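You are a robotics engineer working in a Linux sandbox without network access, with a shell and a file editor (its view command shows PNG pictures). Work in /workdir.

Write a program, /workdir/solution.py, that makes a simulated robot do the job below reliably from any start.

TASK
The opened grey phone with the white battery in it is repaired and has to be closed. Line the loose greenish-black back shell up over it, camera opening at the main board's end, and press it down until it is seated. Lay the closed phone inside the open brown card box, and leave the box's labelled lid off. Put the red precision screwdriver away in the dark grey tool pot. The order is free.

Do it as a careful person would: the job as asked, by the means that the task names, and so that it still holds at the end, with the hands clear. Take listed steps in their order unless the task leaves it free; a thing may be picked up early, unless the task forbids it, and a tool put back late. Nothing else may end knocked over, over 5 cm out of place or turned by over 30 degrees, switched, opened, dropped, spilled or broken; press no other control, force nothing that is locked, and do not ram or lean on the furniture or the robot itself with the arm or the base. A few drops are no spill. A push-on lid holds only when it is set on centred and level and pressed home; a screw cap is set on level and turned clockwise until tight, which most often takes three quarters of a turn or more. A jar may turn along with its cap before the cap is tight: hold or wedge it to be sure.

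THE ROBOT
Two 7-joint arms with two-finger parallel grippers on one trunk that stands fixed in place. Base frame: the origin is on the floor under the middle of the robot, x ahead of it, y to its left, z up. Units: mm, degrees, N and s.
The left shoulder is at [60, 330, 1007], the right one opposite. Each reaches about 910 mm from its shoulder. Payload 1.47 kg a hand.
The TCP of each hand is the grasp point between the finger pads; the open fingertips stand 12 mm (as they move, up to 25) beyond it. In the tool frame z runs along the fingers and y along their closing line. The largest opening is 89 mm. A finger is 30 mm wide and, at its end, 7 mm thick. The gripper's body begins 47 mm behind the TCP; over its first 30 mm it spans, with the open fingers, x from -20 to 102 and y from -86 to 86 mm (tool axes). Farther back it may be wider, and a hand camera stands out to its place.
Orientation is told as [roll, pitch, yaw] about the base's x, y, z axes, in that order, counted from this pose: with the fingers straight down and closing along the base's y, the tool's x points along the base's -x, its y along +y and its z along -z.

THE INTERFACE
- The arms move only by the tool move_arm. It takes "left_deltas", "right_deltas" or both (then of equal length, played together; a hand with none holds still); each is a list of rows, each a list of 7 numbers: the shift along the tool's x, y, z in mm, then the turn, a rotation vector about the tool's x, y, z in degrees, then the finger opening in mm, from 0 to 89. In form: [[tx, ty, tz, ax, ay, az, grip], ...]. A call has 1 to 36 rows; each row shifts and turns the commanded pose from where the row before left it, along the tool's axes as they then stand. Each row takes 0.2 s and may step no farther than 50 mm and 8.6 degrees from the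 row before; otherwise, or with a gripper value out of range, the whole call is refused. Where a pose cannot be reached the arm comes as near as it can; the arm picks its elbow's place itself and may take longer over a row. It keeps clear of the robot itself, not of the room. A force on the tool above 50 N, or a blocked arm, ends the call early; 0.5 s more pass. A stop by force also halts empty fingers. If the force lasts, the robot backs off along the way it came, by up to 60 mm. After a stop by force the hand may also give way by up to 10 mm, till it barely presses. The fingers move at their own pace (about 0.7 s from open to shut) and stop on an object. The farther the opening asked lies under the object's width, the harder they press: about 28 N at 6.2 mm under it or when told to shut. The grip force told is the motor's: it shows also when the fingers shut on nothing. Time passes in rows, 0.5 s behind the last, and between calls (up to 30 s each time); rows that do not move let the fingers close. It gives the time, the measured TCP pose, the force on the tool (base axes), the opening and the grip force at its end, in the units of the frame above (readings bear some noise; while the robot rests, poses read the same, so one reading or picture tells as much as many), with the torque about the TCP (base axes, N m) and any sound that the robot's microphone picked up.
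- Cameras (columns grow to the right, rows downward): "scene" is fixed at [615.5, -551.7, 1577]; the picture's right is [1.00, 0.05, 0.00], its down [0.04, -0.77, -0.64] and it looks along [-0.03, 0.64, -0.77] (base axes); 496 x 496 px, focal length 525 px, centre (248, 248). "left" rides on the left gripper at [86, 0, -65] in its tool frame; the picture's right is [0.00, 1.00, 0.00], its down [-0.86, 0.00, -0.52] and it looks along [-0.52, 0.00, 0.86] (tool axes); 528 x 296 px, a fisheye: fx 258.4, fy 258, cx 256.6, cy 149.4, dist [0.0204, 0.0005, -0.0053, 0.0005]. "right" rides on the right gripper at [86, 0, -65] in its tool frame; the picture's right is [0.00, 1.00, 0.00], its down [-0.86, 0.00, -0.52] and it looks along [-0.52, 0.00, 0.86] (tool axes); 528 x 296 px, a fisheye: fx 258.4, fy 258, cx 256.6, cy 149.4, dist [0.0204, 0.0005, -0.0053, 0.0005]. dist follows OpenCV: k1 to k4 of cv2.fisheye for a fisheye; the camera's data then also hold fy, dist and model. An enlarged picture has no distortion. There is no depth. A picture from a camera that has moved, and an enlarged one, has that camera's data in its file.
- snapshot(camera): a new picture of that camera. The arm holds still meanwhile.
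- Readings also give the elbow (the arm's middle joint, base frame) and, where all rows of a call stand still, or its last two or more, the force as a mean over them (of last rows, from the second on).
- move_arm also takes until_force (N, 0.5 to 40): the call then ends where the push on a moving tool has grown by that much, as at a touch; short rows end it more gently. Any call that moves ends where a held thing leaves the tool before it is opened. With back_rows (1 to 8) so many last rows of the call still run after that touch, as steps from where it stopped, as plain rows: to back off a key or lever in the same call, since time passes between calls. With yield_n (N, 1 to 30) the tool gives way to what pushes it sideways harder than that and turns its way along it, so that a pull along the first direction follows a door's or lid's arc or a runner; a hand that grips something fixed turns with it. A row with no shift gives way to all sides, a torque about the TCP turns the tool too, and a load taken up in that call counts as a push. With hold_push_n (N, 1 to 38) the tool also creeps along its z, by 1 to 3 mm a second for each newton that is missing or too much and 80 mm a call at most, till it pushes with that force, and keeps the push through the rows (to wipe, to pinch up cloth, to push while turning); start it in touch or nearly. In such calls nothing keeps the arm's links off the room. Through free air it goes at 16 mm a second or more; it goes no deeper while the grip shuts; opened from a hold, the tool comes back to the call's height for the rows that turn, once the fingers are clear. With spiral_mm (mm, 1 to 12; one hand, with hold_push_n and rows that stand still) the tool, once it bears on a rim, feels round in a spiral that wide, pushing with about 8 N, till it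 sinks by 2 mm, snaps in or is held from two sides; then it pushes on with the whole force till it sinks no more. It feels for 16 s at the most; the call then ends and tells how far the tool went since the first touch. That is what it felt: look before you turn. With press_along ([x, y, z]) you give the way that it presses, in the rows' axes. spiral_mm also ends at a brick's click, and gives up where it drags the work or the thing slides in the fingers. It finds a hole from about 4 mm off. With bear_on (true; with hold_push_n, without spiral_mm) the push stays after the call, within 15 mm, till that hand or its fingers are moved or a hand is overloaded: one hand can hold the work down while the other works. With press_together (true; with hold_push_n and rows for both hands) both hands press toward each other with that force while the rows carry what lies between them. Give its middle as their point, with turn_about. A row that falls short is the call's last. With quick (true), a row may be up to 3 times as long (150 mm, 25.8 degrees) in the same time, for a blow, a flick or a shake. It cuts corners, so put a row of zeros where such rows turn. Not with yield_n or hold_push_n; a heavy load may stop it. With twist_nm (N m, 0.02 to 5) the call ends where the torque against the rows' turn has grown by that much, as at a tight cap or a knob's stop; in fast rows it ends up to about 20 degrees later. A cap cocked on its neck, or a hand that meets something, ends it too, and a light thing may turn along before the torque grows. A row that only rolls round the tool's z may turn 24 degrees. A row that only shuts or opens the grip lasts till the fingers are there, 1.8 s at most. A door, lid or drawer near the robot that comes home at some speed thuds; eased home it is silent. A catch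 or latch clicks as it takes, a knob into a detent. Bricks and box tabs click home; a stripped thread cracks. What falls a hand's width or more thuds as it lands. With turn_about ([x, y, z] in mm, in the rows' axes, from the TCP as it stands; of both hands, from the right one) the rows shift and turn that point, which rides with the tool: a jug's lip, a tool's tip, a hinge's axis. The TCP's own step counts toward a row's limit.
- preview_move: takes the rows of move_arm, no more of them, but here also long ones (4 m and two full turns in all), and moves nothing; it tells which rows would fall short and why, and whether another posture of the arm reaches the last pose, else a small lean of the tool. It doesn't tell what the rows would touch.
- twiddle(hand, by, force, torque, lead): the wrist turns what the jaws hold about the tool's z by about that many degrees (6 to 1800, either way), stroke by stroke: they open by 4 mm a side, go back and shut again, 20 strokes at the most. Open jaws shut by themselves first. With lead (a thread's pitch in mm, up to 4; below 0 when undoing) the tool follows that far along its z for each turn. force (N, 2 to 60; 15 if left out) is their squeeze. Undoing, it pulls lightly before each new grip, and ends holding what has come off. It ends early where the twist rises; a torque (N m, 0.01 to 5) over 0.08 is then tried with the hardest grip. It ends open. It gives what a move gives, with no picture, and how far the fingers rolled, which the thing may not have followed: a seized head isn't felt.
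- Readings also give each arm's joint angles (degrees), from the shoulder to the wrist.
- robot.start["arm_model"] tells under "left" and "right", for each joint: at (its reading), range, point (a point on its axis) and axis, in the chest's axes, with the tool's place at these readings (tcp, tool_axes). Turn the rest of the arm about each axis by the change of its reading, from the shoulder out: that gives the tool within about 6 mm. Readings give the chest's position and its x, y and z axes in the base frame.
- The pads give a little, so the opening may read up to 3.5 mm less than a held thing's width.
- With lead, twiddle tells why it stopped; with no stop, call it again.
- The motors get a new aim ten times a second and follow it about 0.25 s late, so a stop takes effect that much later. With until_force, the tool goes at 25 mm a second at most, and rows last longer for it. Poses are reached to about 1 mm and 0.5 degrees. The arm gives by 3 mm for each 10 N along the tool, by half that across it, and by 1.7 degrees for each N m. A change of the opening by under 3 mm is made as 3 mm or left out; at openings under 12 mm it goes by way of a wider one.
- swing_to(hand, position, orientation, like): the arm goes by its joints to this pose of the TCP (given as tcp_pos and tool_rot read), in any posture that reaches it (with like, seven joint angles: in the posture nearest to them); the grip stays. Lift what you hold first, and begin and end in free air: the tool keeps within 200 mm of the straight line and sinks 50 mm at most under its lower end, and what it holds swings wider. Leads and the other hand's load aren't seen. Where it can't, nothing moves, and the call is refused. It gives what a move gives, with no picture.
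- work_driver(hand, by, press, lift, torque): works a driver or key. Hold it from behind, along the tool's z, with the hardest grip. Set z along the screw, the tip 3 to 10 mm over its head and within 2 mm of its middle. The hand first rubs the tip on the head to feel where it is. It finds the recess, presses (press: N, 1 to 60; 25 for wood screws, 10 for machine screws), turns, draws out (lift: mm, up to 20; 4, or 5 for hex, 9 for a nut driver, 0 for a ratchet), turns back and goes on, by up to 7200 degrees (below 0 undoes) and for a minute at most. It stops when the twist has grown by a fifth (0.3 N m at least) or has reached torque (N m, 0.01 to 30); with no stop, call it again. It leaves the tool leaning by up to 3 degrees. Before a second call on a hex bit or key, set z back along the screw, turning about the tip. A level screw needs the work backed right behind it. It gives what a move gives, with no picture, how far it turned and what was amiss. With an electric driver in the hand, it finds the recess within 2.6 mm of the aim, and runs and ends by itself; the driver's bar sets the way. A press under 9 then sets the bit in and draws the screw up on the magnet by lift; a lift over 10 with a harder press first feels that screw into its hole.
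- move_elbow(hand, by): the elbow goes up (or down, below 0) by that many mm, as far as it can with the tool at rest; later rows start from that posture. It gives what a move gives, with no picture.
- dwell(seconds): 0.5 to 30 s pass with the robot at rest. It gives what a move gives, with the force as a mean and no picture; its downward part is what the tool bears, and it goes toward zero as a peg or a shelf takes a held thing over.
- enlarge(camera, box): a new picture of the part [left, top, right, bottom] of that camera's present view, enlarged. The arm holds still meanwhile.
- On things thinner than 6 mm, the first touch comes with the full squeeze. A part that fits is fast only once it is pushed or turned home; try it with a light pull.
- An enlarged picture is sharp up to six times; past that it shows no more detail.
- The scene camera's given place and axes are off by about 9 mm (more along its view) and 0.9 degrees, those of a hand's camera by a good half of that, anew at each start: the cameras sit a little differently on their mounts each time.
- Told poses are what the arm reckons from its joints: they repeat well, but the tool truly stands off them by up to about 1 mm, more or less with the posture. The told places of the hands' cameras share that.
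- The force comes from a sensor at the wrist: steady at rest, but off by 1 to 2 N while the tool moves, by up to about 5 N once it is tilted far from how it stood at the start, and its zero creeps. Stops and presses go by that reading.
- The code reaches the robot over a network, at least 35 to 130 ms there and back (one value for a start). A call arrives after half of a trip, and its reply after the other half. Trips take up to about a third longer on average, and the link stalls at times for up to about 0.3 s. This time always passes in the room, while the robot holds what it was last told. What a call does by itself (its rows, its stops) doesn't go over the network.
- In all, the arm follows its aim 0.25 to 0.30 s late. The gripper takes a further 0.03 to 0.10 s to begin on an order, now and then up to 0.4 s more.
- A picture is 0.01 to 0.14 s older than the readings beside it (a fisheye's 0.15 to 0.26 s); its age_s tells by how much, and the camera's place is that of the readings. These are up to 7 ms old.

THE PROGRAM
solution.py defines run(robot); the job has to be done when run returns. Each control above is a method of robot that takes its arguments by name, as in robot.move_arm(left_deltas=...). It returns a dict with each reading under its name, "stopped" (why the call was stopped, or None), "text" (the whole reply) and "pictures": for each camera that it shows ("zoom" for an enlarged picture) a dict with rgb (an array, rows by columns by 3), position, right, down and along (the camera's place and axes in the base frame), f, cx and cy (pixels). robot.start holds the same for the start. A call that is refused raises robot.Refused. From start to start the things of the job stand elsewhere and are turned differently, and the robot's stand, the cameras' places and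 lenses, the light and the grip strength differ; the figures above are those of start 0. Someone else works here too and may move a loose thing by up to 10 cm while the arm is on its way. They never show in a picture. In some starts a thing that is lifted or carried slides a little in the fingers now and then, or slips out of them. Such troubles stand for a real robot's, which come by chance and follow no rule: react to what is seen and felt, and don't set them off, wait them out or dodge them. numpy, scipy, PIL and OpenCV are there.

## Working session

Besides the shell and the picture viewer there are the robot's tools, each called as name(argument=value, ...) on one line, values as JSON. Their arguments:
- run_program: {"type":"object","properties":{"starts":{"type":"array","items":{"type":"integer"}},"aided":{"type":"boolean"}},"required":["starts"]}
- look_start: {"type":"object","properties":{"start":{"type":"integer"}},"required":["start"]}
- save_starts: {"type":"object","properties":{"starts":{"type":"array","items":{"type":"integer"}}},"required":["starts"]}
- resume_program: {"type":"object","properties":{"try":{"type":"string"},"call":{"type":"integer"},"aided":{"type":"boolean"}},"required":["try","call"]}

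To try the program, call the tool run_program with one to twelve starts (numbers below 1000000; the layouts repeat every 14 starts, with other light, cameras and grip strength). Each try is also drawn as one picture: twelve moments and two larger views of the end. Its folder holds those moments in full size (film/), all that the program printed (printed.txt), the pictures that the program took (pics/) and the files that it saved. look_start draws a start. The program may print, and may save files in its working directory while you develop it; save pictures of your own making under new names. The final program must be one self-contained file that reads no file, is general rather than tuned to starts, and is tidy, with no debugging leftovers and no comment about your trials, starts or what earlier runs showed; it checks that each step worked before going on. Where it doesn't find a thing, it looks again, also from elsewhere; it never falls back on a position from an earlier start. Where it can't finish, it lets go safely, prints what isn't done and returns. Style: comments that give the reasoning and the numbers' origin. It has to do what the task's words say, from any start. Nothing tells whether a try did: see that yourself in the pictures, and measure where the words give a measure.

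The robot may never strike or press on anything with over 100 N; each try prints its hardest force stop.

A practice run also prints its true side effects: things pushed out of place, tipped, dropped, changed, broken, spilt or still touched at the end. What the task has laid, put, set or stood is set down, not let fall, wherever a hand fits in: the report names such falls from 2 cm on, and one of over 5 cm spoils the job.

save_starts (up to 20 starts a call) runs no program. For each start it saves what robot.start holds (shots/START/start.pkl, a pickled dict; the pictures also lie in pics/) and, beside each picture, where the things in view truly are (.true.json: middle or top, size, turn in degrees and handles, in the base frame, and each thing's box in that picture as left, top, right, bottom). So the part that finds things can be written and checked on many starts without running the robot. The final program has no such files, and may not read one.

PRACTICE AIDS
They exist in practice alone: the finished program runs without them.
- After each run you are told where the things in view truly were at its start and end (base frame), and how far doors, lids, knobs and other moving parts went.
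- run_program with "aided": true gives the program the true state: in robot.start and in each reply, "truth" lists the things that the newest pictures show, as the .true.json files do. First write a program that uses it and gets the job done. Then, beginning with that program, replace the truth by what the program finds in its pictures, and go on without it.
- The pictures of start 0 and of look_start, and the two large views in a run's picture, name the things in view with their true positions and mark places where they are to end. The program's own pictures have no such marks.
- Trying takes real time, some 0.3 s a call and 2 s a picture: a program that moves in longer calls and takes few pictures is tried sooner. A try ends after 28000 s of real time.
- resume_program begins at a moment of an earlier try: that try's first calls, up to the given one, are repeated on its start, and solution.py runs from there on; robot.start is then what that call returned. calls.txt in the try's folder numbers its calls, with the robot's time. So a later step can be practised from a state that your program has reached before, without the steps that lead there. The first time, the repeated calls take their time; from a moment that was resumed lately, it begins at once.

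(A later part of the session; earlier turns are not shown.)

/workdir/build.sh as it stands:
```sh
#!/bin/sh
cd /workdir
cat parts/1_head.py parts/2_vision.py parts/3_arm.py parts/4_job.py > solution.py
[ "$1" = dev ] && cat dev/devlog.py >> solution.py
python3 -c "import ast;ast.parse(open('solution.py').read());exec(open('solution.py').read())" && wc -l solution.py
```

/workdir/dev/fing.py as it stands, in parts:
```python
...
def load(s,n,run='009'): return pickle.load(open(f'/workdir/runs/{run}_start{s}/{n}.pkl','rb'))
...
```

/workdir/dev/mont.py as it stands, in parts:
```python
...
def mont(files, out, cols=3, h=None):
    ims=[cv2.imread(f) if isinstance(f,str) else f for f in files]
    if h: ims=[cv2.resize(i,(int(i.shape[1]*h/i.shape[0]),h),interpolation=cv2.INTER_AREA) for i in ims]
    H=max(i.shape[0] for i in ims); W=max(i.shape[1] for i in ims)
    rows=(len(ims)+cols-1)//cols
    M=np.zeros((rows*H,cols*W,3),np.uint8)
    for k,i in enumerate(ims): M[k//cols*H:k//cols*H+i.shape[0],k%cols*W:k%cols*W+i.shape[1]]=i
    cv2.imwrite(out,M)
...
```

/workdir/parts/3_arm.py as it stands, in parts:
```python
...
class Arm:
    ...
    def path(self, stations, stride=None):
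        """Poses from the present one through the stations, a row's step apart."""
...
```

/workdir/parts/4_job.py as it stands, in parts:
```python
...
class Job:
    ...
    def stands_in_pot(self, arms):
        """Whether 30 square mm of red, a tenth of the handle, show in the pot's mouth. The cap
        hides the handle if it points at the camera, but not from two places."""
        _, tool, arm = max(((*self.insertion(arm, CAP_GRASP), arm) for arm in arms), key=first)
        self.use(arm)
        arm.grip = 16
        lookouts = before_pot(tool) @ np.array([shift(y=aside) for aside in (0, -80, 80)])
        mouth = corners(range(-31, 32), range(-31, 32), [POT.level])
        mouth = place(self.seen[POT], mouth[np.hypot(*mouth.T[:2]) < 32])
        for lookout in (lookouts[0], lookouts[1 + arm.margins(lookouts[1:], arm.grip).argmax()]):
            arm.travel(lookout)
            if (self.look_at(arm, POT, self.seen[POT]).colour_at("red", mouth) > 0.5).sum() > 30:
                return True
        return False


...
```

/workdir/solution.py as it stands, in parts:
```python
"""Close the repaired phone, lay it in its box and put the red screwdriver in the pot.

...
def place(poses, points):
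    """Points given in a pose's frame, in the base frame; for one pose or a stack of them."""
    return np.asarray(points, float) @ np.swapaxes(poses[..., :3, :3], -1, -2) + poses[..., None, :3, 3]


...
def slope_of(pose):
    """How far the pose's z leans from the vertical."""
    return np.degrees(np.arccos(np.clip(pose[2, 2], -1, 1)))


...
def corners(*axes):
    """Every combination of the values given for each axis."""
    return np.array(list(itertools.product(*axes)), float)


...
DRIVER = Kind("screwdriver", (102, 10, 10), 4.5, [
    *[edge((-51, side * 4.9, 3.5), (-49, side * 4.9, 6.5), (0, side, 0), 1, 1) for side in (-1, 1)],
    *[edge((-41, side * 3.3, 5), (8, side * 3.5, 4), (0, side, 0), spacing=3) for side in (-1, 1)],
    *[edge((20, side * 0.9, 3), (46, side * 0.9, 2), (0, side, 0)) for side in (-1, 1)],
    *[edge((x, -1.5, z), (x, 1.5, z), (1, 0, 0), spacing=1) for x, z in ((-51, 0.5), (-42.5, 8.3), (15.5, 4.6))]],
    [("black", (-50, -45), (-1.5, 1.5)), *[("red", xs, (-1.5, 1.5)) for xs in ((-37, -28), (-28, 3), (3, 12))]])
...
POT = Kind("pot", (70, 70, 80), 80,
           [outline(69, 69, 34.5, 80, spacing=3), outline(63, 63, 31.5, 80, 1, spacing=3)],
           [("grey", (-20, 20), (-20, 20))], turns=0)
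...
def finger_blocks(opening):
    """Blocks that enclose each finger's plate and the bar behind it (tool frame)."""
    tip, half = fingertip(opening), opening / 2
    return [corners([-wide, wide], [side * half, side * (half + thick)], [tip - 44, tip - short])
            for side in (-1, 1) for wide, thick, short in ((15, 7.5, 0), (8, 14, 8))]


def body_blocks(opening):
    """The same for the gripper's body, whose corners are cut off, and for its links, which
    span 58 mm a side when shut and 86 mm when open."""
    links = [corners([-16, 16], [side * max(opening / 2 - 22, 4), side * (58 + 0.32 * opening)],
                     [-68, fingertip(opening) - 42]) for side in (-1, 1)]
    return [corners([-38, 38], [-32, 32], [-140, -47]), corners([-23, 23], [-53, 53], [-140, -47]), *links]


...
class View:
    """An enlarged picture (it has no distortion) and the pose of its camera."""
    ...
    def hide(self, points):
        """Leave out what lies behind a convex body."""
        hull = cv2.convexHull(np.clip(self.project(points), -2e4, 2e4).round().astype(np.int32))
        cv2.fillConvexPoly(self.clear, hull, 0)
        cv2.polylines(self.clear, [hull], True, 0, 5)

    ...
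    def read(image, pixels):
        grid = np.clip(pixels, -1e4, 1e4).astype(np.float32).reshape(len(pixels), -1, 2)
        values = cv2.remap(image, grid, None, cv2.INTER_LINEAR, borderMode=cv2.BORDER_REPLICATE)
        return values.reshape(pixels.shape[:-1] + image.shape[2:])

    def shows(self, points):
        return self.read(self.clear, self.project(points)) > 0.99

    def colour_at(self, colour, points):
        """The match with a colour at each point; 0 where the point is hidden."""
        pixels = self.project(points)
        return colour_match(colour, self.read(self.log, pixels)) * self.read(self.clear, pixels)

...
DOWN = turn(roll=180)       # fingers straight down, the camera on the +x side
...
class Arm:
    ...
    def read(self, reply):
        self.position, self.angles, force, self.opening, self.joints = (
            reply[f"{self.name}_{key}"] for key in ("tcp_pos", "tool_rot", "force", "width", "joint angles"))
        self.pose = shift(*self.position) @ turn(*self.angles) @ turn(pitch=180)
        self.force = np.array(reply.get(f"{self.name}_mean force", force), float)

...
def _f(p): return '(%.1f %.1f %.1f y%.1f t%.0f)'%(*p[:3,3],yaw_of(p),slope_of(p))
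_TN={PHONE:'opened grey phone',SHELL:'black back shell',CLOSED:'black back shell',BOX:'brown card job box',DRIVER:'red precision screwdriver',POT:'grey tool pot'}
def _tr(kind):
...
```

View /tmp/m.png

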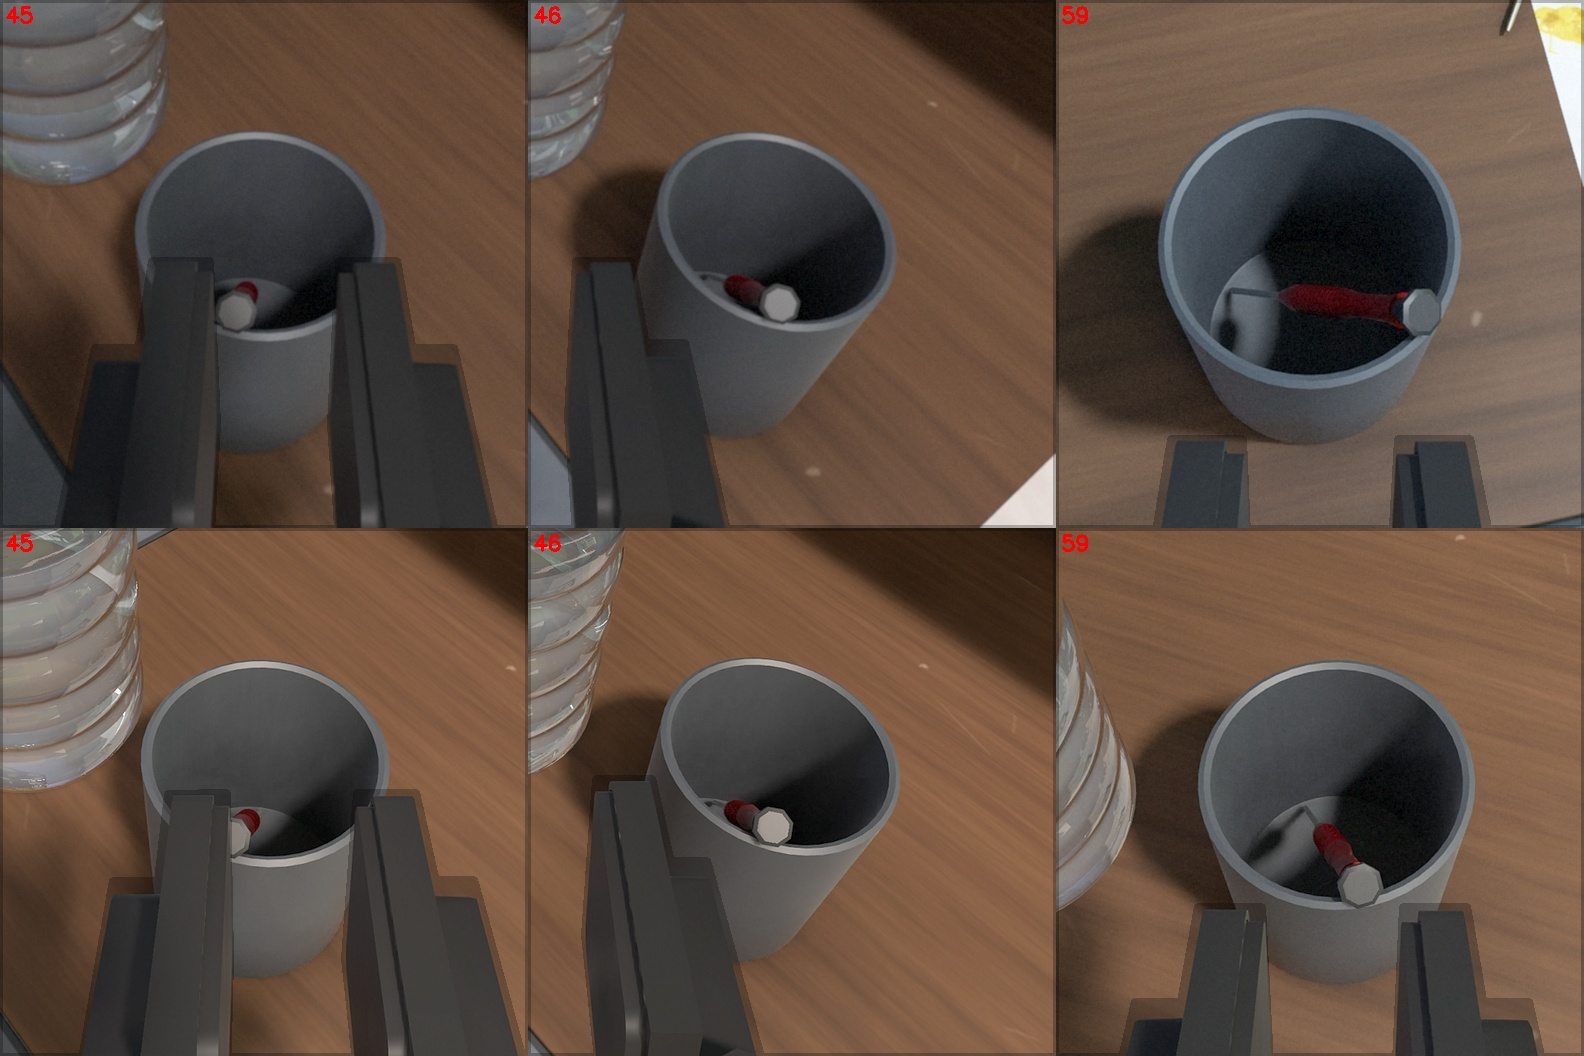

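```bash
cd /workdir; ./build.sh; cat > dev/tred.py <<'E'
import pickle,glob,sys,re,numpy as np
exec(open('/workdir/solution.py').read())
out=[]
for d in sorted(glob.glob('/workdir/runs/0[23]*_start*')):
    for f in sorted(glob.glob(d+'/v*.pkl')):
        try: p=pickle.load(open(f,'rb'))
        except Exception: continue
        if 'pot' not in p.get('seen',{}) or slope_of(p['tool']@DOWN)<40 or p['tool'][2,3]<900: continue
        v=View(p['pic'],p['camera'])
        for b in finger_blocks(p['opening'])+body_blocks(p['opening']): v.hide(place(p['tool'],b))
        if p['load']:
            if p['load']!='screwdriver': continue
            v.hide(place(p['tool']@p['hold'],DRIVER.hull))
        m=corners(range(-31,32),range(-31,32),[POT.level]); m=place(p['seen']['pot'],m[np.hypot(*m.T[:2])<32])
        if v.shows(m).mean()<.5: continue
        t=p['truth'].get('red precision screwdriver'); q=p['truth'].get('grey tool pot')
        inside = None if not(t and q) else bool(np.hypot(*np.subtract(t['centre'],q['centre'])[:2])<25 and t['centre'][2]<810)
        out.append((inside,bool(p['load']),int((v.colour_at('red',m)>.5).sum()),f[14:]))
for key in ((True,False),(False,True),(False,False),(None,False),(None,True)):
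    r=sorted(o[2:] for o in out if o[:2]==key); print(key,len(r),[x[0] for x in r]); print('   ',r[:4] if key[0] else r[-4:])
E
python3 dev/tred.py
```

```text
1377 solution.py
(True, False) 80 [1, 8, 9, 10, 10, 13, 17, 20, 21, 22, 23, 23, 23, 24, 24, 25, 28, 37, 41, 45, 48, 52, 57, 63, 79, 86, 87, 100, 103, 114, 120, 140, 171, 187, 190, 192, 249, 255, 256, 259, 263, 263, 265, 265, 266, 267, 267, 268, 269, 269, 271, 272, 275, 275, 276, 276, 280, 283, 283, 283, 284, 285, 285, 288, 294, 295, 296, 296, 296, 299, 300, 300, 305, 306, 308, 308, 308, 310, 312, 322]
    [(1, '022_start41/v23.pkl'), (8, '028_start81/v54.pkl'), (9, '028_start81/v55.pkl'), (10, '023_start58/v38.pkl')]
(False, True) 112 [0, 0, 0, 0, 0, 0, 0, 0, 0, 0, 0, 0, 0, 0, 0, 0, 0, 0, 0, 0, 0, 0, 0, 0, 0, 0, 0, 0, 0, 0, 0, 0, 0, 0, 0, 0, 0, 0, 0, 0, 0, 0, 0, 0, 0, 0, 0, 0, 0, 0, 0, 0, 0, 0, 0, 0, 0, 0, 0, 0, 0, 0, 0, 0, 0, 0, 0, 0, 0, 0, 0, 0, 0, 0, 0, 0, 0, 0, 0, 0, 0, 0, 0, 0, 0, 0, 0, 0, 0, 0, 0, 0, 0, 0, 0, 0, 0, 0, 0, 0, 0, 0, 0, 0, 0, 0, 0, 0, 0, 0, 0, 0]
    [(0, '031_start93/v46.pkl'), (0, '031_start95/v44.pkl'), (0, '031_start96/v38.pkl'), (0, '031_start97/v55.pkl')]
(False, False) 24 [0, 0, 0, 0, 0, 0, 0, 0, 0, 0, 0, 0, 0, 0, 0, 0, 0, 0, 0, 0, 0, 0, 0, 0]
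    [(0, '029_start93/v65.pkl'), (0, '029_start93/v66.pkl'), (0, '029_start93/v69.pkl'), (0, '029_start93/v70.pkl')]
(None, False) 0 []
    []
(None, True) 0 []
    []
```

```bash
cd /workdir; grep -n swing runs/031_start*/calls.txt | cut -c1-260; sed -n 76,81p runs/031_start90/calls.txt | cut -c1-200; grep -B6 SWING runs/031_start{85,88,96}/log.txt | grep -v " judge " | cut -c1-170; cat dev/fk.py
```

```text
runs/031_start85/calls.txt:79:79 160.0 s swing_to
runs/031_start88/calls.txt:96:96 188.9 s swing_to
runs/031_start90/calls.txt:79:79 154.7 s swing_to
runs/031_start95/calls.txt:97:97 197.4 s swing_to
runs/031_start96/calls.txt:93:93 179.8 s swing_to
runs/031_start97/calls.txt:135:135 274.5 s swing_to
runs/031_start97/calls.txt:219:219 479.6 s swing_to
76 145.9 s enlarge
77 146.0 s enlarge
78 150.5 s move_arm
79 154.7 s swing_to
80 157.3 s move_arm
81 157.4 s enlarge
runs/031_start85/log.txt-143  v18 hold 0.88 d [-2.2  0.   0.9] [-0.1 -1.6  0. ] (672.3 195.0 764.6 y76.0 t10)  T[672, 194, 772] y-14.0 t10 z[756.0, 789.0]
runs/031_start85/log.txt-143  v18 fit box 0.97 (671.4 193.5 748.4 y75.4 t0)  T[671, 194, 767] y76.0 t0 z[750.0, 784.0]
runs/031_start85/log.txt-149  #74 travel r [631. 161. 918.  -0.  31.  41.] n 5 m 15 top 918 
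runs/031_start85/log.txt-151  v19 fit box 0.79 (671.0 194.4 747.1 y75.6 t0)  T[671, 193, 767] y76.0 t0 z[750.0, 784.0]
runs/031_start85/log.txt-Done: lay the closed phone in the box.
runs/031_start85/log.txt-151  #77 travel r [ 420. -440. 1110.   -0.   15.    0.] n 17 m 15 top 1110 
runs/031_start85/log.txt:160 SWING time: 160.0 left_tcp_pos: [419.9, 439.8, 1110.2] left_tool_rot: [-0.1, 14.8, -179.9] left_force: [-0.5, -0.2, 0.0] left_moment: [0.03, 
--
runs/031_start88/log.txt-172  v23 hold 0.95 d [ 0.5 -0.   0.7] [-0.3 -1.5 -0. ] (514.9 97.6 766.5 y83.1 t10)  T[514, 98, 773] y-6.0 t11 z[756.0, 791.0]
runs/031_start88/log.txt-172  v23 fit box 0.97 (514.7 93.1 749.2 y83.4 t0)  T[514, 94, 767] y84.0 t0 z[750.0, 784.0]
runs/031_start88/log.txt-178  #91 travel r [476.  59. 918.  -0.  31.  43.] n 7 m 15 top 918 
runs/031_start88/log.txt-180  v24 fit box 0.98 (515.4 93.0 749.2 y83.1 t0)  T[514, 94, 767] y84.0 t0 z[750.0, 784.0]
runs/031_start88/log.txt-Done: lay the closed phone in the box.
runs/031_start88/log.txt-180  #94 travel r [ 420. -440. 1110.   -0.   15.   -0.] n 14 m 15 top 1110 
runs/031_start88/log.txt:189 SWING time: 188.9 left_tcp_pos: [420.8, 440.2, 1109.8] left_tool_rot: [-0.1, 15.1, 179.6] left_force: [0.1, -0.1, 0.1] left_moment: [0.0, 0.0
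--
runs/031_start96/log.txt-164  v22 hold 0.89 d [ 0.2 -0.1  0. ] [-0.1  0.1  0. ] (499.2 33.7 764.8 y16.4 t12)  T[499, 35, 773] y-73.0 t10 z[756.0, 791.0]
runs/031_start96/log.txt-164  v22 fit box 0.94 (495.1 32.6 746.2 y16.2 t0)  T[495, 34, 767] y17.0 t0 z[750.0, 784.0]
runs/031_start96/log.txt-170  #88 travel r [456.  -1. 918.  -0.  31.  40.] n 5 m 15 top 918 
runs/031_start96/log.txt-172  v23 fit box 0.99 (494.9 32.1 746.5 y15.9 t0)  T[494, 34, 767] y17.0 t0 z[750.0, 784.0]
runs/031_start96/log.txt-Done: lay the closed phone in the box.
runs/031_start96/log.txt-172  #91 travel r [ 420. -440. 1110.   -0.   15.    0.] n 13 m 15 top 1110 
runs/031_start96/log.txt:180 SWING time: 179.8 left_tcp_pos: [420.4, 441.0, 1109.5] left_tool_rot: [0.0, 15.3, 179.9] left_force: [0.0, 0.2, -0.2] left_moment: [-0.02, 0.
import pickle,sys,numpy as np
exec(''.join(open('/workdir/parts/'+f).read() for f in ('1_head.py','2_vision.py','3_arm.py','4_job.py')))
np.set_printoptions(suppress=True,linewidth=200,precision=1)
S=pickle.load(open('/workdir/shots/0/start.pkl','rb'))
def fk(name,q):
    m=S['arm_model'][name]; T=shift(*S['chest position']); pts=[];axs=[]
    for p,a,d in zip(m['point'],m['axis'],np.subtract(q,m['at'])):
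        pts.append(place(T,[p])[0]); axs.append(T[:3,:3]@unit(np.array(a)))
        R=np.eye(4); R[:3,:3]=Rotation.from_rotvec(unit(np.array(a))*d,degrees=True).as_matrix()
        T=T@shift(*p)@R@shift(*-np.array(p))
    E=shift(*m['tcp']); E[:3,:3]=np.array(m['tool_axes']).T
    return T@E,np.array(pts),np.array(axs)
def jac(name,q):
    T,p,a=fk(name,q); return T,np.vstack([np.cross(a,T[:3,3]-p).T,200*a.T])*np.pi/180
def err(T,G): return np.r_[G[:3,3]-T[:3,3],200*Rotation.from_matrix(G[:3,:3]@T[:3,:3].T).as_rotvec()]
def ik(name,G,q,n=30):
    q=np.array(q,float)
    for _ in range(n):
        T,J=jac(name,q); e=err(T,G)
        if np.linalg.norm(e)<.05: break
        d=J.T@np.linalg.solve(J@J.T+.01*np.eye(6),e); q+=d*min(1,15/abs(d).max())
    return q,np.linalg.norm(e)
def manifold(name,G,q,n=200,step=6):
    out=[]; last=None
    for _ in range(n):
        q,e=ik(name,G,q); T,J=jac(name,q); v=np.linalg.svd(J)[2][-1]
        if last is not None and v@last<0: v=-v
        out.append(q.copy()); last=v; q=q+step*v
    return out
if __name__=='__main__':
    q=[-5.8,42.1,35.6,77.1,114.3,-23.8,-129.2]
    T,p,a=fk('left',q); print(T, p)
    for q in manifold('left',T,q,240)[::8]:
        T_,p,a=fk('left',q); print(wrapped(q),'elbow',p[3],'wrist',p[4])
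```

```bash
cd /workdir; python3 - <<'E'
p='parts/4_job.py'; s=open(p).read()
old='''        """Whether 30 square mm of red, a tenth of the handle, show in the pot's mouth. The cap
        hides the handle if it points at the camera, but not from two places."""'''
new='''        """Whether 5 square mm of red show in the pot's mouth; the empty grey pot has none. The cap
        hides the handle if it points at the camera, but not from two places."""'''
assert old in s; s=s.replace(old,new)
old='mouth) > 0.5).sum() > 30:'; assert old in s; s=s.replace(old,'mouth) > 0.5).sum() >= 5:')
open(p,'w').write(s)
E
./build.sh; awk 'length>120' solution.py | wc -l; python3 -m pyflakes solution.py 2>&1 | head; python3 - <<'E'
import ast,re,collections
s=open('/workdir/solution.py').read(); t=ast.parse(s)
names=set()
for n in ast.walk(t):
    if isinstance(n,(ast.FunctionDef,ast.ClassDef)): names.add(n.name)
    if isinstance(n,ast.Name) and isinstance(n.ctx,ast.Store): names.add(n.id)
    if isinstance(n,ast.Attribute) and isinstance(n.ctx,ast.Store): names.add(n.attr)
    if isinstance(n,ast.arg): names.add(n.arg)
print([n for n in names if len(re.findall(r'\b'+n+r'\b',s))<2])
E
grep -niE "trial|\bstarts?\b|\brun\b|truth|debug|practice|open\(" solution.py | cut -c1-160; cp solution.py final_v7.py
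```

```text
1377 solution.py
0
python3.13: No module named pyflakes
['run']
126:def edge(start, end, outward, lighter=0, spacing=4.0):
129:    start, end = np.array(start, float), np.array(end, float)
130:    count = max(2, round(np.linalg.norm(end - start) / spacing))
131:    rest = [*unit(end - start), *outward, lighter]
132:    return np.array([[*point, *rest] for point in np.linspace(start, end, count)])
295:    def fit(self, edges, start, freedom, reach, least=0.3):
305:            return start @ shift(*change[:3]) @ turn(*change[3:])
311:        widest = np.clip(reach / self.grain(start[:3, 3]), 2, 40)
324:        tolerance = np.hypot(1, 0.35 / self.grain(start[:3, 3]))    # a pixel, and the figures' own error
509:        self.shoulder = np.add(robot.start["chest position"], robot.start["arm_model"][name]["point"][0])
512:        self.read(robot.start)
516:        self.lens = robot.start["pictures"][name]
574:        for start, end in zip(figures, figures[1:]):
575:            count = int(np.ceil(max(np.linalg.norm((end - start)[:3]) / stride, abs(end - start)[3:].sum() / 8)))
576:            poses += [tool_pose(*between) for between in np.linspace(start, end, count + 1)[1:]]
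610:        near the start, 60 mm higher as its load then dips, and bows its way outward."""
615:            start, end = self.figures(turned), self.figures(goal)
617:            bowed = tool_pose(*start + (end - start) * [0.6, 0.6, 1, 0.6, 1, 0.6] + [bow, 0, 0, 0, 0, 0])
625:        """Run through poses. Rows count from the measured pose, so errors never add up."""
631:        for start in range(0, len(rows), 36):
632:            deltas = {f"{self.name}_deltas": np.round(rows[start:start + 36], 3).tolist()}
1123:    def shove(self, start, end):
1125:        arm, goal = self.hover(start, HOVER, range(0, 57, 8), 0)
1129:        arm.play(arm.path([shift(*end - start) @ goal], 4), until_force=10)
1254:            # The finger starts 35 mm off the phone: its own half, and the error of a leaning outline.
1358:def run(robot):
```

run_program(starts=[1400,1415,1430,1445,1460,1475,1490,1505,1520,1535,1550,1565], aided=false)

```text
start 1400: the program ran to its end; ended at 242 s after 117 calls; force stops 0; side effects: none; picture: runs/032_start1400/film.png
truly, at the start (base frame, mm): opened grey phone middle [765.0, -129.0, 753.0], turned -90.0 degrees; brown card job box top [511.0, 153.0, 752.0], turned 84.0 degrees; red precision screwdriver middle [594.0, -171.0, 754.0], turned 0.0 degrees; grey tool pot middle [874.0, 151.0, 790.0], turned 39.0 degrees; brown card job box middle [511.0, 153.0, 767.0], turned 84.0 degrees; blue bottle cap middle [788.0, 279.0, 1061.0], turned -50.0 degrees
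truly, at the end (base frame, mm): opened grey phone middle [510.0, 149.0, 757.0], turned -6.0 degrees; brown card job box top [510.0, 153.0, 752.0], turned 84.0 degrees; red precision screwdriver middle [876.0, 146.0, 796.0], turned 95.0 degrees; grey tool pot middle [875.0, 151.0, 790.0], turned 39.0 degrees; brown card job box lid middle [580.0, 400.0, 758.0], turned -90.0 degrees; blue bottle cap middle [788.0, 279.0, 1061.0], turned -50.0 degrees
truly, parts that move: grey phone power key slides from 0 (shut) to 1 (open) mm: -0 at the start, -0 to -0 on the way, -0 at the end; black phone power key slides from 0 (shut) to 1 (open) mm: -0 at the start, -0 to -0 on the way, -0 at the end; clear swing hood turns from 0 (shut) to 72 (open) degrees: -0 at the start, -0 to -0 on the way, -0 at the end; watch bracelet end turns from 0 (shut) to 100 (open) degrees: -0 at the start, -0 to -0 on the way, -0 at the end
Done: close the phone.
Done: lay the closed phone in the box.
Done: put the screwdriver in the pot.

start 1415: the program ran to its end; ended at 255 s after 126 calls; force stops 0; side effects: none; picture: runs/032_start1415/film.png
truly, at the start (base frame, mm): opened grey phone middle [815.0, -29.0, 753.0], turned -90.0 degrees; brown card job box top [671.0, 194.0, 752.0], turned 76.0 degrees; red precision screwdriver middle [644.0, -71.0, 754.0], turned 0.0 degrees; grey tool pot middle [845.0, 226.0, 790.0], turned -53.0 degrees; brown card job box middle [671.0, 194.0, 767.0], turned 76.0 degrees
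truly, at the end (base frame, mm): opened grey phone middle [670.0, 192.0, 757.0], turned -14.0 degrees; brown card job box top [671.0, 193.0, 752.0], turned 76.0 degrees; red precision screwdriver middle [848.0, 230.0, 796.0], turned -108.0 degrees; grey tool pot middle [846.0, 225.0, 790.0], turned -53.0 degrees; brown card job box lid middle [630.0, 500.0, 758.0], turned -90.0 degrees; blue bottle cap middle [838.0, 379.0, 1061.0], turned -50.0 degrees
truly, parts that move: grey phone power key slides from 0 (shut) to 1 (open) mm: -0 at the start, -0 to -0 on the way, -0 at the end; black phone power key slides from 0 (shut) to 1 (open) mm: -0 at the start, -0 to -0 on the way, -0 at the end; clear swing hood turns from 0 (shut) to 72 (open) degrees: -0 at the start, -0 to -0 on the way, -0 at the end
Done: close the phone.
Done: lay the closed phone in the box.
Done: put the screwdriver in the pot.

start 1430: the program ran to its end; ended at 304 s after 147 calls; force stops 0; side effects: none; picture: runs/032_start1430/film.png
truly, at the start (base frame, mm): opened grey phone middle [815.0, -79.0, 753.0], turned -90.0 degrees; brown card job box top [534.0, -79.0, 752.0], turned -81.0 degrees; red precision screwdriver middle [644.0, -121.0, 754.0], turned 0.0 degrees; grey tool pot middle [853.0, 157.0, 790.0], turned -126.0 degrees; brown card job box middle [534.0, -79.0, 767.0], turned -81.0 degrees; black back shell middle [690.0, -220.0, 754.0], turned -90.0 degrees
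truly, at the end (base frame, mm): opened grey phone middle [533.0, -78.0, 757.0], turned 9.0 degrees; brown card job box top [534.0, -79.0, 752.0], turned -81.0 degrees; red precision screwdriver middle [851.0, 149.0, 796.0], turned -28.0 degrees; grey tool pot middle [853.0, 157.0, 790.0], turned -126.0 degrees; brown card job box lid middle [630.0, 450.0, 758.0], turned -90.0 degrees; blue bottle cap middle [838.0, 329.0, 1061.0], turned -50.0 degrees
truly, parts that move: grey phone power key slides from 0 (shut) to 1 (open) mm: -0 at the start, -0 to -0 on the way, -0 at the end; black phone power key slides from 0 (shut) to 1 (open) mm: -0 at the start, -0 to -0 on the way, -0 at the end; clear swing hood turns from 0 (shut) to 72 (open) degrees: -0 at the start, -0 to -0 on the way, -0 at the end; watch bracelet end turns from 0 (shut) to 100 (open) degrees: -0 at the start, -0 to -0 on the way, -0 at the end
Trouble (close the phone): the back shell has left the fingers.
Done: close the phone.
Done: lay the closed phone in the box.
Done: put the screwdriver in the pot.

start 1445: the program ran to its end; ended at 235 s after 120 calls; force stops 0; side effects: none; picture: runs/032_start1445/film.png
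truly, at the start (base frame, mm): opened grey phone middle [765.0, -79.0, 753.0], turned -90.0 degrees; brown card job box top [609.0, 73.0, 752.0], turned -136.0 degrees; red precision screwdriver middle [594.0, -121.0, 754.0], turned 0.0 degrees; grey tool pot middle [869.0, 178.0, 790.0], turned 83.0 degrees; black back shell middle [640.0, -220.0, 754.0], turned -90.0 degrees; brown card job box middle [609.0, 73.0, 767.0], turned -136.0 degrees
truly, at the end (base frame, mm): opened grey phone middle [611.0, 74.0, 757.0], turned -46.0 degrees; brown card job box top [608.0, 73.0, 752.0], turned -136.0 degrees; red precision screwdriver middle [869.0, 170.0, 796.0], turned 118.0 degrees; grey tool pot middle [869.0, 178.0, 790.0], turned 83.0 degrees; brown card job box lid middle [580.0, 450.0, 758.0], turned -90.0 degrees; blue bottle cap middle [788.0, 329.0, 1061.0], turned -50.0 degrees; large water bottle middle [788.0, 329.0, 907.0], turned -50.0 degrees
truly, parts that move: grey phone power key slides from 0 (shut) to 1 (open) mm: -0 at the start, -0 to -0 on the way, -0 at the end; black phone power key slides from 0 (shut) to 1 (open) mm: -0 at the start, -0 to -0 on the way, -0 at the end; watch bracelet end turns from 0 (shut) to 100 (open) degrees: -0 at the start, -0 to -0 on the way, -0 at the end; clear swing hood turns from 0 (shut) to 72 (open) degrees: -0 at the start, -0 to -0 on the way, -0 at the end
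Done: close the phone.
Done: lay the closed phone in the box.
Done: put the screwdriver in the pot.

start 1460: the program ran to its end; ended at 218 s after 105 calls; force stops 0; side effects: none; picture: runs/032_start1460/film.png
truly, at the start (base frame, mm): opened grey phone middle [765.0, -129.0, 753.0], turned -90.0 degrees; brown card job box top [514.0, 94.0, 752.0], turned 84.0 degrees; red precision screwdriver middle [594.0, -171.0, 754.0], turned 0.0 degrees; grey tool pot middle [762.0, 96.0, 790.0], turned 156.0 degrees; black back shell middle [640.0, -270.0, 754.0], turned -90.0 degrees; brown card job box middle [514.0, 94.0, 767.0], turned 84.0 degrees; loudspeaker module middle [701.0, -149.0, 755.0], turned -90.0 degrees
truly, at the end (base frame, mm): opened grey phone middle [514.0, 97.0, 757.0], turned -7.0 degrees; brown card job box top [514.0, 94.0, 752.0], turned 84.0 degrees; red precision screwdriver middle [766.0, 89.0, 796.0], turned -82.0 degrees; grey tool pot middle [762.0, 96.0, 790.0], turned 156.0 degrees; brown card job box lid middle [580.0, 400.0, 758.0], turned -90.0 degrees; blue bottle cap middle [788.0, 279.0, 1061.0], turned -50.0 degrees
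truly, parts that move: grey phone power key slides from 0 (shut) to 1 (open) mm: -0 at the start, -0 to -0 on the way, -0 at the end; black phone power key slides from 0 (shut) to 1 (open) mm: -0 at the start, -0 to -0 on the way, -0 at the end; clear swing hood turns from 0 (shut) to 72 (open) degrees: -0 at the start, -0 to -0 on the way, -0 at the end
Done: close the phone.
Done: lay the closed phone in the box.
Done: put the screwdriver in the pot.

start 1475: the program ran to its end; ended at 214 s after 108 calls; force stops 0; side effects: none; picture: runs/032_start1475/film.png
truly, at the start (base frame, mm): opened grey phone middle [765.0, -79.0, 753.0], turned -90.0 degrees; brown card job box top [565.0, 93.0, 752.0], turned -61.0 degrees; red precision screwdriver middle [594.0, -121.0, 754.0], turned 0.0 degrees; grey tool pot middle [753.0, 131.0, 790.0], turned 176.0 degrees; brown card job box middle [565.0, 93.0, 767.0], turned -61.0 degrees
truly, at the end (base frame, mm): opened grey phone middle [564.0, 97.0, 757.0], turned 27.0 degrees; brown card job box top [566.0, 93.0, 752.0], turned -61.0 degrees; red precision screwdriver middle [756.0, 124.0, 796.0], turned -27.0 degrees; grey tool pot middle [753.0, 132.0, 790.0], turned 176.0 degrees; brown card job box lid middle [580.0, 450.0, 758.0], turned -90.0 degrees; blue bottle cap middle [788.0, 329.0, 1061.0], turned -50.0 degrees; large water bottle middle [788.0, 329.0, 907.0], turned -50.0 degrees
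truly, parts that move: grey phone power key slides from 0 (shut) to 1 (open) mm: -0 at the start, -0 to -0 on the way, -0 at the end; black phone power key slides from 0 (shut) to 1 (open) mm: -0 at the start, -0 to -0 on the way, -0 at the end; clear swing hood turns from 0 (shut) to 72 (open) degrees: -0 at the start, -0 to -0 on the way, -0 at the end
Done: close the phone.
Done: lay the closed phone in the box.
Done: put the screwdriver in the pot.

start 1490: the program ran to its end; ended at 216 s after 107 calls; force stops 0; side effects: none; picture: runs/032_start1490/film.png
truly, at the start (base frame, mm): opened grey phone middle [765.0, -79.0, 753.0], turned -90.0 degrees; brown card job box top [515.0, 224.0, 752.0], turned 173.0 degrees; red precision screwdriver middle [594.0, -121.0, 754.0], turned 0.0 degrees; grey tool pot middle [784.0, 199.0, 790.0], turned -19.0 degrees; black back shell middle [640.0, -220.0, 754.0], turned -90.0 degrees; brown card job box middle [515.0, 224.0, 767.0], turned 173.0 degrees; loudspeaker module middle [701.0, -99.0, 755.0], turned -90.0 degrees
truly, at the end (base frame, mm): opened grey phone middle [517.0, 224.0, 757.0], turned -96.0 degrees; brown card job box top [514.0, 225.0, 752.0], turned 172.0 degrees; red precision screwdriver middle [770.0, 187.0, 802.0], turned 50.0 degrees; grey tool pot middle [783.0, 198.0, 790.0], turned -19.0 degrees; brown card job box lid middle [580.0, 450.0, 758.0], turned -90.0 degrees; white phone battery middle [504.0, 225.0, 759.0], turned -96.0 degrees; black back shell middle [517.0, 224.0, 759.0], turned -96.0 degrees; brown card job box middle [514.0, 225.0, 767.0], turned 172.0 degrees; black main board middle [567.0, 219.0, 759.0], turned -96.0 degrees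; large water bottle middle [788.0, 329.0, 907.0], turned -50.0 degrees
truly, parts that move: grey phone power key slides from 0 (shut) to 1 (open) mm: -0 at the start, -0 to -0 on the way, -0 at the end; black phone power key slides from 0 (shut) to 1 (open) mm: -0 at the start, -0 to -0 on the way, -0 at the end; clear swing hood turns from 0 (shut) to 72 (open) degrees: -0 at the start, -0 to -0 on the way, -0 at the end
Done: close the phone.
Done: lay the closed phone in the box.
Done: put the screwdriver in the pot.

start 1505: the program ran to its end; ended at 207 s after 107 calls; force stops 0; side effects: none; picture: runs/032_start1505/film.png
truly, at the start (base frame, mm): opened grey phone middle [765.0, -129.0, 753.0], turned -90.0 degrees; brown card job box top [555.0, 185.0, 752.0], turned -96.0 degrees; red precision screwdriver middle [594.0, -171.0, 754.0], turned 0.0 degrees; grey tool pot middle [822.0, 124.0, 790.0], turned 20.0 degrees; brown card job box middle [555.0, 185.0, 767.0], turned -96.0 degrees
truly, at the end (base frame, mm): opened grey phone middle [556.0, 189.0, 757.0], turned -6.0 degrees; brown card job box top [555.0, 185.0, 752.0], turned -96.0 degrees; red precision screwdriver middle [821.0, 131.0, 796.0], turned -126.0 degrees; grey tool pot middle [823.0, 124.0, 790.0], turned 20.0 degrees; brown card job box lid middle [580.0, 400.0, 758.0], turned -90.0 degrees; blue bottle cap middle [788.0, 279.0, 1061.0], turned -50.0 degrees; black main board middle [561.0, 238.0, 759.0], turned -6.0 degrees; black back shell middle [556.0, 189.0, 759.0], turned -6.0 degrees
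truly, parts that move: grey phone power key slides from 0 (shut) to 1 (open) mm: -0 at the start, -0 to -0 on the way, -0 at the end; black phone power key slides from 0 (shut) to 1 (open) mm: -0 at the start, -0 to -0 on the way, -0 at the end; watch bracelet end turns from 0 (shut) to 100 (open) degrees: -0 at the start, -0 to -0 on the way, -0 at the end; clear swing hood turns from 0 (shut) to 72 (open) degrees: -0 at the start, -0 to -0 on the way, -0 at the end
Done: close the phone.
Done: lay the closed phone in the box.
Done: put the screwdriver in the pot.

start 1520: the program ran to its end; ended at 328 s after 152 calls; force stops 0; side effects: none; picture: runs/032_start1520/film.png
truly, at the start (base frame, mm): opened grey phone middle [765.0, -79.0, 753.0], turned -90.0 degrees; brown card job box top [548.0, 266.0, 752.0], turned 1.0 degrees; red precision screwdriver middle [594.0, -121.0, 754.0], turned 0.0 degrees; grey tool pot middle [905.0, 324.0, 790.0], turned -13.0 degrees; brown card job box middle [548.0, 266.0, 767.0], turned 1.0 degrees; black back shell middle [640.0, -220.0, 754.0], turned -90.0 degrees; loudspeaker module middle [701.0, -99.0, 755.0], turned -90.0 degrees; blue bottle cap middle [788.0, 329.0, 1061.0], turned -50.0 degrees; large water bottle middle [788.0, 329.0, 907.0], turned -50.0 degrees; white phone battery middle [751.0, -79.0, 755.0], turned -90.0 degrees; brown card job box lid middle [580.0, 450.0, 758.0], turned -90.0 degrees
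truly, at the end (base frame, mm): opened grey phone middle [554.0, 267.0, 757.0], turned -89.0 degrees; brown card job box top [548.0, 267.0, 752.0], turned 0.0 degrees; red precision screwdriver middle [912.0, 317.0, 796.0], turned 52.0 degrees; grey tool pot middle [908.0, 315.0, 790.0], turned -11.0 degrees; brown card job box lid middle [580.0, 450.0, 758.0], turned -90.0 degrees; blue bottle cap middle [788.0, 329.0, 1061.0], turned -50.0 degrees; loudspeaker module middle [490.0, 247.0, 758.0], turned -89.0 degrees; white phone battery middle [540.0, 267.0, 759.0], turned -89.0 degrees; black back shell middle [554.0, 267.0, 759.0], turned -89.0 degrees; brown card job box middle [548.0, 267.0, 767.0], turned 0.0 degrees; large water bottle middle [788.0, 329.0, 907.0], turned -50.0 degrees
truly, parts that move: grey phone power key slides from 0 (shut) to 1 (open) mm: -0 at the start, -0 to -0 on the way, -0 at the end; black phone power key slides from 0 (shut) to 1 (open) mm: -0 at the start, -0 to -0 on the way, -0 at the end; watch bracelet end turns from 0 (shut) to 100 (open) degrees: -0 at the start, -0 to -0 on the way, -0 at the end; clear swing hood turns from 0 (shut) to 72 (open) degrees: -0 at the start, -0 to -0 on the way, -0 at the end
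Done: close the phone.
Done: lay the closed phone in the box.
Trouble (put the screwdriver in the pot): the screwdriver doesn't go down into the pot.
Done: put the screwdriver in the pot.

start 1535: the program ran to its end; ended at 278 s after 144 calls; force stops 0; side effects: none; picture: runs/032_start1535/film.png
truly, at the start (base frame, mm): opened grey phone middle [815.0, -79.0, 753.0], turned -90.0 degrees; brown card job box top [685.0, 171.0, 752.0], turned 78.0 degrees; red precision screwdriver middle [644.0, -121.0, 754.0], turned 0.0 degrees; grey tool pot middle [918.0, 175.0, 790.0], turned -92.0 degrees
truly, at the end (base frame, mm): opened grey phone middle [685.0, 174.0, 757.0], turned -12.0 degrees; brown card job box top [685.0, 171.0, 752.0], turned 78.0 degrees; red precision screwdriver middle [916.0, 168.0, 796.0], turned -107.0 degrees; grey tool pot middle [919.0, 175.0, 790.0], turned -92.0 degrees; brown card job box lid middle [630.0, 450.0, 758.0], turned -90.0 degrees; blue bottle cap middle [838.0, 329.0, 1061.0], turned -50.0 degrees
truly, parts that move: grey phone power key slides from 0 (shut) to 1 (open) mm: -0 at the start, -0 to -0 on the way, -0 at the end; black phone power key slides from 0 (shut) to 1 (open) mm: -0 at the start, -0 to -0 on the way, -0 at the end; watch bracelet end turns from 0 (shut) to 100 (open) degrees: -0 at the start, -0 to -0 on the way, -0 at the end; clear swing hood turns from 0 (shut) to 72 (open) degrees: -0 at the start, -0 to -0 on the way, -0 at the end
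Trouble (close the phone): the back shell has left the fingers.
Done: close the phone.
Done: lay the closed phone in the box.
Done: put the screwdriver in the pot.

start 1550: the program ran to its end; ended at 243 s after 121 calls; force stops 0; side effects: none; picture: runs/032_start1550/film.png
truly, at the start (base frame, mm): opened grey phone middle [765.0, -79.0, 753.0], turned -90.0 degrees; brown card job box top [635.0, 72.0, 752.0], turned 41.0 degrees; red precision screwdriver middle [594.0, -121.0, 754.0], turned 0.0 degrees; grey tool pot middle [903.0, 297.0, 790.0], turned 76.0 degrees; brown card job box middle [635.0, 72.0, 767.0], turned 41.0 degrees; blue bottle cap middle [788.0, 329.0, 1061.0], turned -50.0 degrees; brown card job box lid middle [580.0, 450.0, 758.0], turned -90.0 degrees; large water bottle middle [788.0, 329.0, 907.0], turned -50.0 degrees
truly, at the end (base frame, mm): opened grey phone middle [638.0, 75.0, 757.0], turned -48.0 degrees; brown card job box top [633.0, 73.0, 752.0], turned 41.0 degrees; red precision screwdriver middle [903.0, 301.0, 796.0], turned -14.0 degrees; grey tool pot middle [903.0, 297.0, 790.0], turned 76.0 degrees; brown card job box lid middle [580.0, 450.0, 758.0], turned -90.0 degrees; blue bottle cap middle [788.0, 329.0, 1061.0], turned -50.0 degrees; large water bottle middle [788.0, 329.0, 907.0], turned -50.0 degrees
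truly, parts that move: grey phone power key slides from 0 (shut) to 1 (open) mm: -0 at the start, -0 to -0 on the way, -0 at the end; black phone power key slides from 0 (shut) to 1 (open) mm: -0 at the start, -0 to -0 on the way, -0 at the end; watch bracelet end turns from 0 (shut) to 100 (open) degrees: -0 at the start, -0 to -0 on the way, -0 at the end; clear swing hood turns from 0 (shut) to 72 (open) degrees: -0 at the start, -0 to -0 on the way, -0 at the end
Done: close the phone.
Done: lay the closed phone in the box.
Done: put the screwdriver in the pot.

start 1565: the program ran to its end; ended at 278 s after 137 calls; force stops 0; side effects: none; picture: runs/032_start1565/film.png
truly, at the start (base frame, mm): opened grey phone middle [765.0, -129.0, 753.0], turned -90.0 degrees; brown card job box top [619.0, 100.0, 752.0], turned 89.0 degrees; red precision screwdriver middle [594.0, -171.0, 754.0], turned 0.0 degrees; grey tool pot middle [804.0, 170.0, 790.0], turned 4.0 degrees; black back shell middle [640.0, -270.0, 754.0], turned -90.0 degrees; brown card job box middle [619.0, 100.0, 767.0], turned 89.0 degrees; loudspeaker module middle [701.0, -149.0, 755.0], turned -90.0 degrees; blue bottle cap middle [788.0, 279.0, 1061.0], turned -50.0 degrees
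truly, at the end (base frame, mm): opened grey phone middle [621.0, 105.0, 757.0], turned 0.0 degrees; brown card job box top [621.0, 99.0, 752.0], turned 90.0 degrees; red precision screwdriver middle [802.0, 169.0, 796.0], turned 3.0 degrees; grey tool pot middle [804.0, 170.0, 790.0], turned 4.0 degrees; brown card job box lid middle [580.0, 400.0, 758.0], turned -90.0 degrees; blue bottle cap middle [788.0, 279.0, 1061.0], turned -50.0 degrees
truly, parts that move: grey phone power key slides from 0 (shut) to 1 (open) mm: -0 at the start, -0 to -0 on the way, -0 at the end; clear swing hood turns from 0 (shut) to 72 (open) degrees: -0 at the start, -0 to -0 on the way, -0 at the end; watch bracelet end turns from 0 (shut) to 100 (open) degrees: -0 at the start, -0 to -0 on the way, -0 at the end; black phone power key slides from 0 (shut) to 1 (open) mm: -0 at the start, -0 to -0 on the way, -0 at the end
Trouble (close the phone): the back shell has left the fingers.
Done: close the phone.
Done: lay the closed phone in the box.
Done: put the screwdriver in the pot.
```

```bash
cd /workdir; cat dev/ends.py; python3 dev/ends.py 032; ls runs/032_start1520/pics | wc -l; ls runs/032_start1520/pics | grep png | tail -24 | tr '\n' ' '; sed -n 92,125p runs/032_start1520/calls.txt | tr '\n' ';'
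```

```text
import sys,glob,json,cv2,numpy as np,re
sys.path.insert(0,'/workdir/dev'); from mont import mont
ims=[]
for d in sorted(glob.glob(f'/workdir/runs/{sys.argv[1]}_start*')):
    z=sorted(glob.glob(d+'/pics/*_zoom.png'))
    # the look into the box: camera about 200-260 mm over the bench, looking down, last such one with much card in it
    best=None
    for f in z:
        j=json.load(open(f[:-3]+'json')); im=cv2.imread(f)
        if 930<j['position'][2]<1060 and j['along'][2]<-.9 and j['position'][0]<740 and f not in z[-3:]:
            b,g,r=im.astype(float).transpose(2,0,1)+10
            if ((g/b>1.25)&(r/g>1.1)&(r*b/g/g<.95)).mean()>.02: best=im
    tiles=[cv2.resize(i,(250,250),interpolation=cv2.INTER_AREA) for i in ([best if best is not None else np.zeros((9,9,3),np.uint8),cv2.imread(z[-1])])]
    t=(255*(np.hstack(tiles)/255.)**.75).astype(np.uint8); cv2.putText(t,d.split('start')[1],(4,20),0,.7,(0,0,255),2); ims.append(t)
mont(ims,'/tmp/m.png',3)
76
069_zoom.png 072_zoom.png 078_zoom.png 081_zoom.png 085_zoom.png 089_zoom.png 092_zoom.png 098_zoom.png 099_zoom.png 104_zoom.png 108_zoom.png 111_zoom.png 116_zoom.png 129_zoom.png 134_zoom.png 141_zoom.png 142_zoom.png 155_zoom.png 158_zoom.png 162_zoom.png 167_zoom.png 173_zoom.png 174_zoom.png 182_zoom.png 92 182.8 s move_arm;93 182.9 s enlarge;94 185.0 s move_arm;95 186.8 s move_arm;96 189.5 s move_arm;97 191.1 s move_arm;98 193.8 s move_arm;99 195.6 s move_arm;100 197.3 s move_arm;101 200.9 s move_arm;102 206.6 s move_arm;103 206.7 s enlarge;104 208.8 s move_arm;105 211.7 s move_arm;106 214.3 s move_arm;107 215.5 s move_arm;108 215.7 s enlarge;109 217.5 s move_arm;110 219.4 s move_arm;111 228.0 s move_arm;112 229.9 s move_arm;113 230.0 s enlarge;114 230.1 s enlarge;115 232.6 s move_arm;116 236.2 s move_arm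;117 238.1 s move_arm;118 245.3 s move_arm;119 246.9 s move_arm;120 249.4 s move_arm;121 251.5 s move_arm;122 253.1 s move_arm;123 258.4 s move_arm;124 261.0 s move_arm;125 261.1 s enlarge;
```

View /tmp/m.png

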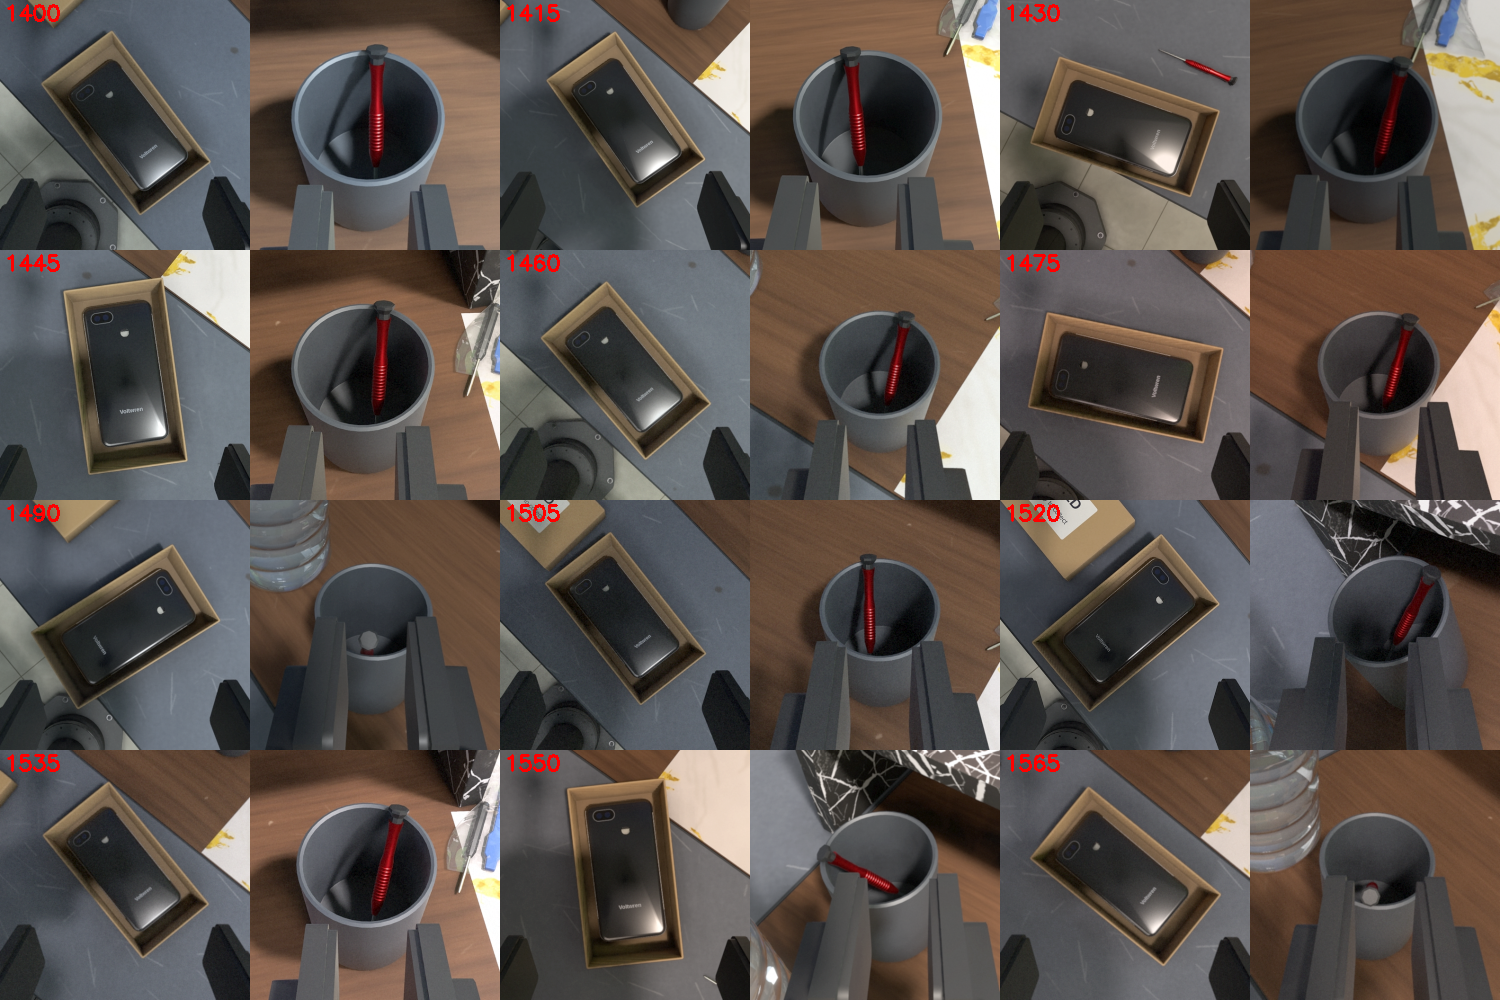

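```bash
cd /workdir; d=runs/032_start1520; ls $d/film; python3 - <<'E'
import cv2,sys,numpy as np
sys.path.insert(0,'/workdir/dev'); from mont import mont
d='/workdir/runs/032_start1520/pics/'
g=lambda f:(255*(cv2.imread(d+f)/255.)**.7).astype(np.uint8)
mont([g(f'{n}_zoom.png') for n in (141,142,173,174)],'/tmp/m.png',4,400)
E
```

```text
00_0s.png
01_24s.png
02_50s.png
03_75s.png
04_90s.png
05_114s.png
06_137s.png
07_164s.png
08_194s.png
09_245s.png
10_289s.png
11_328s.png
```

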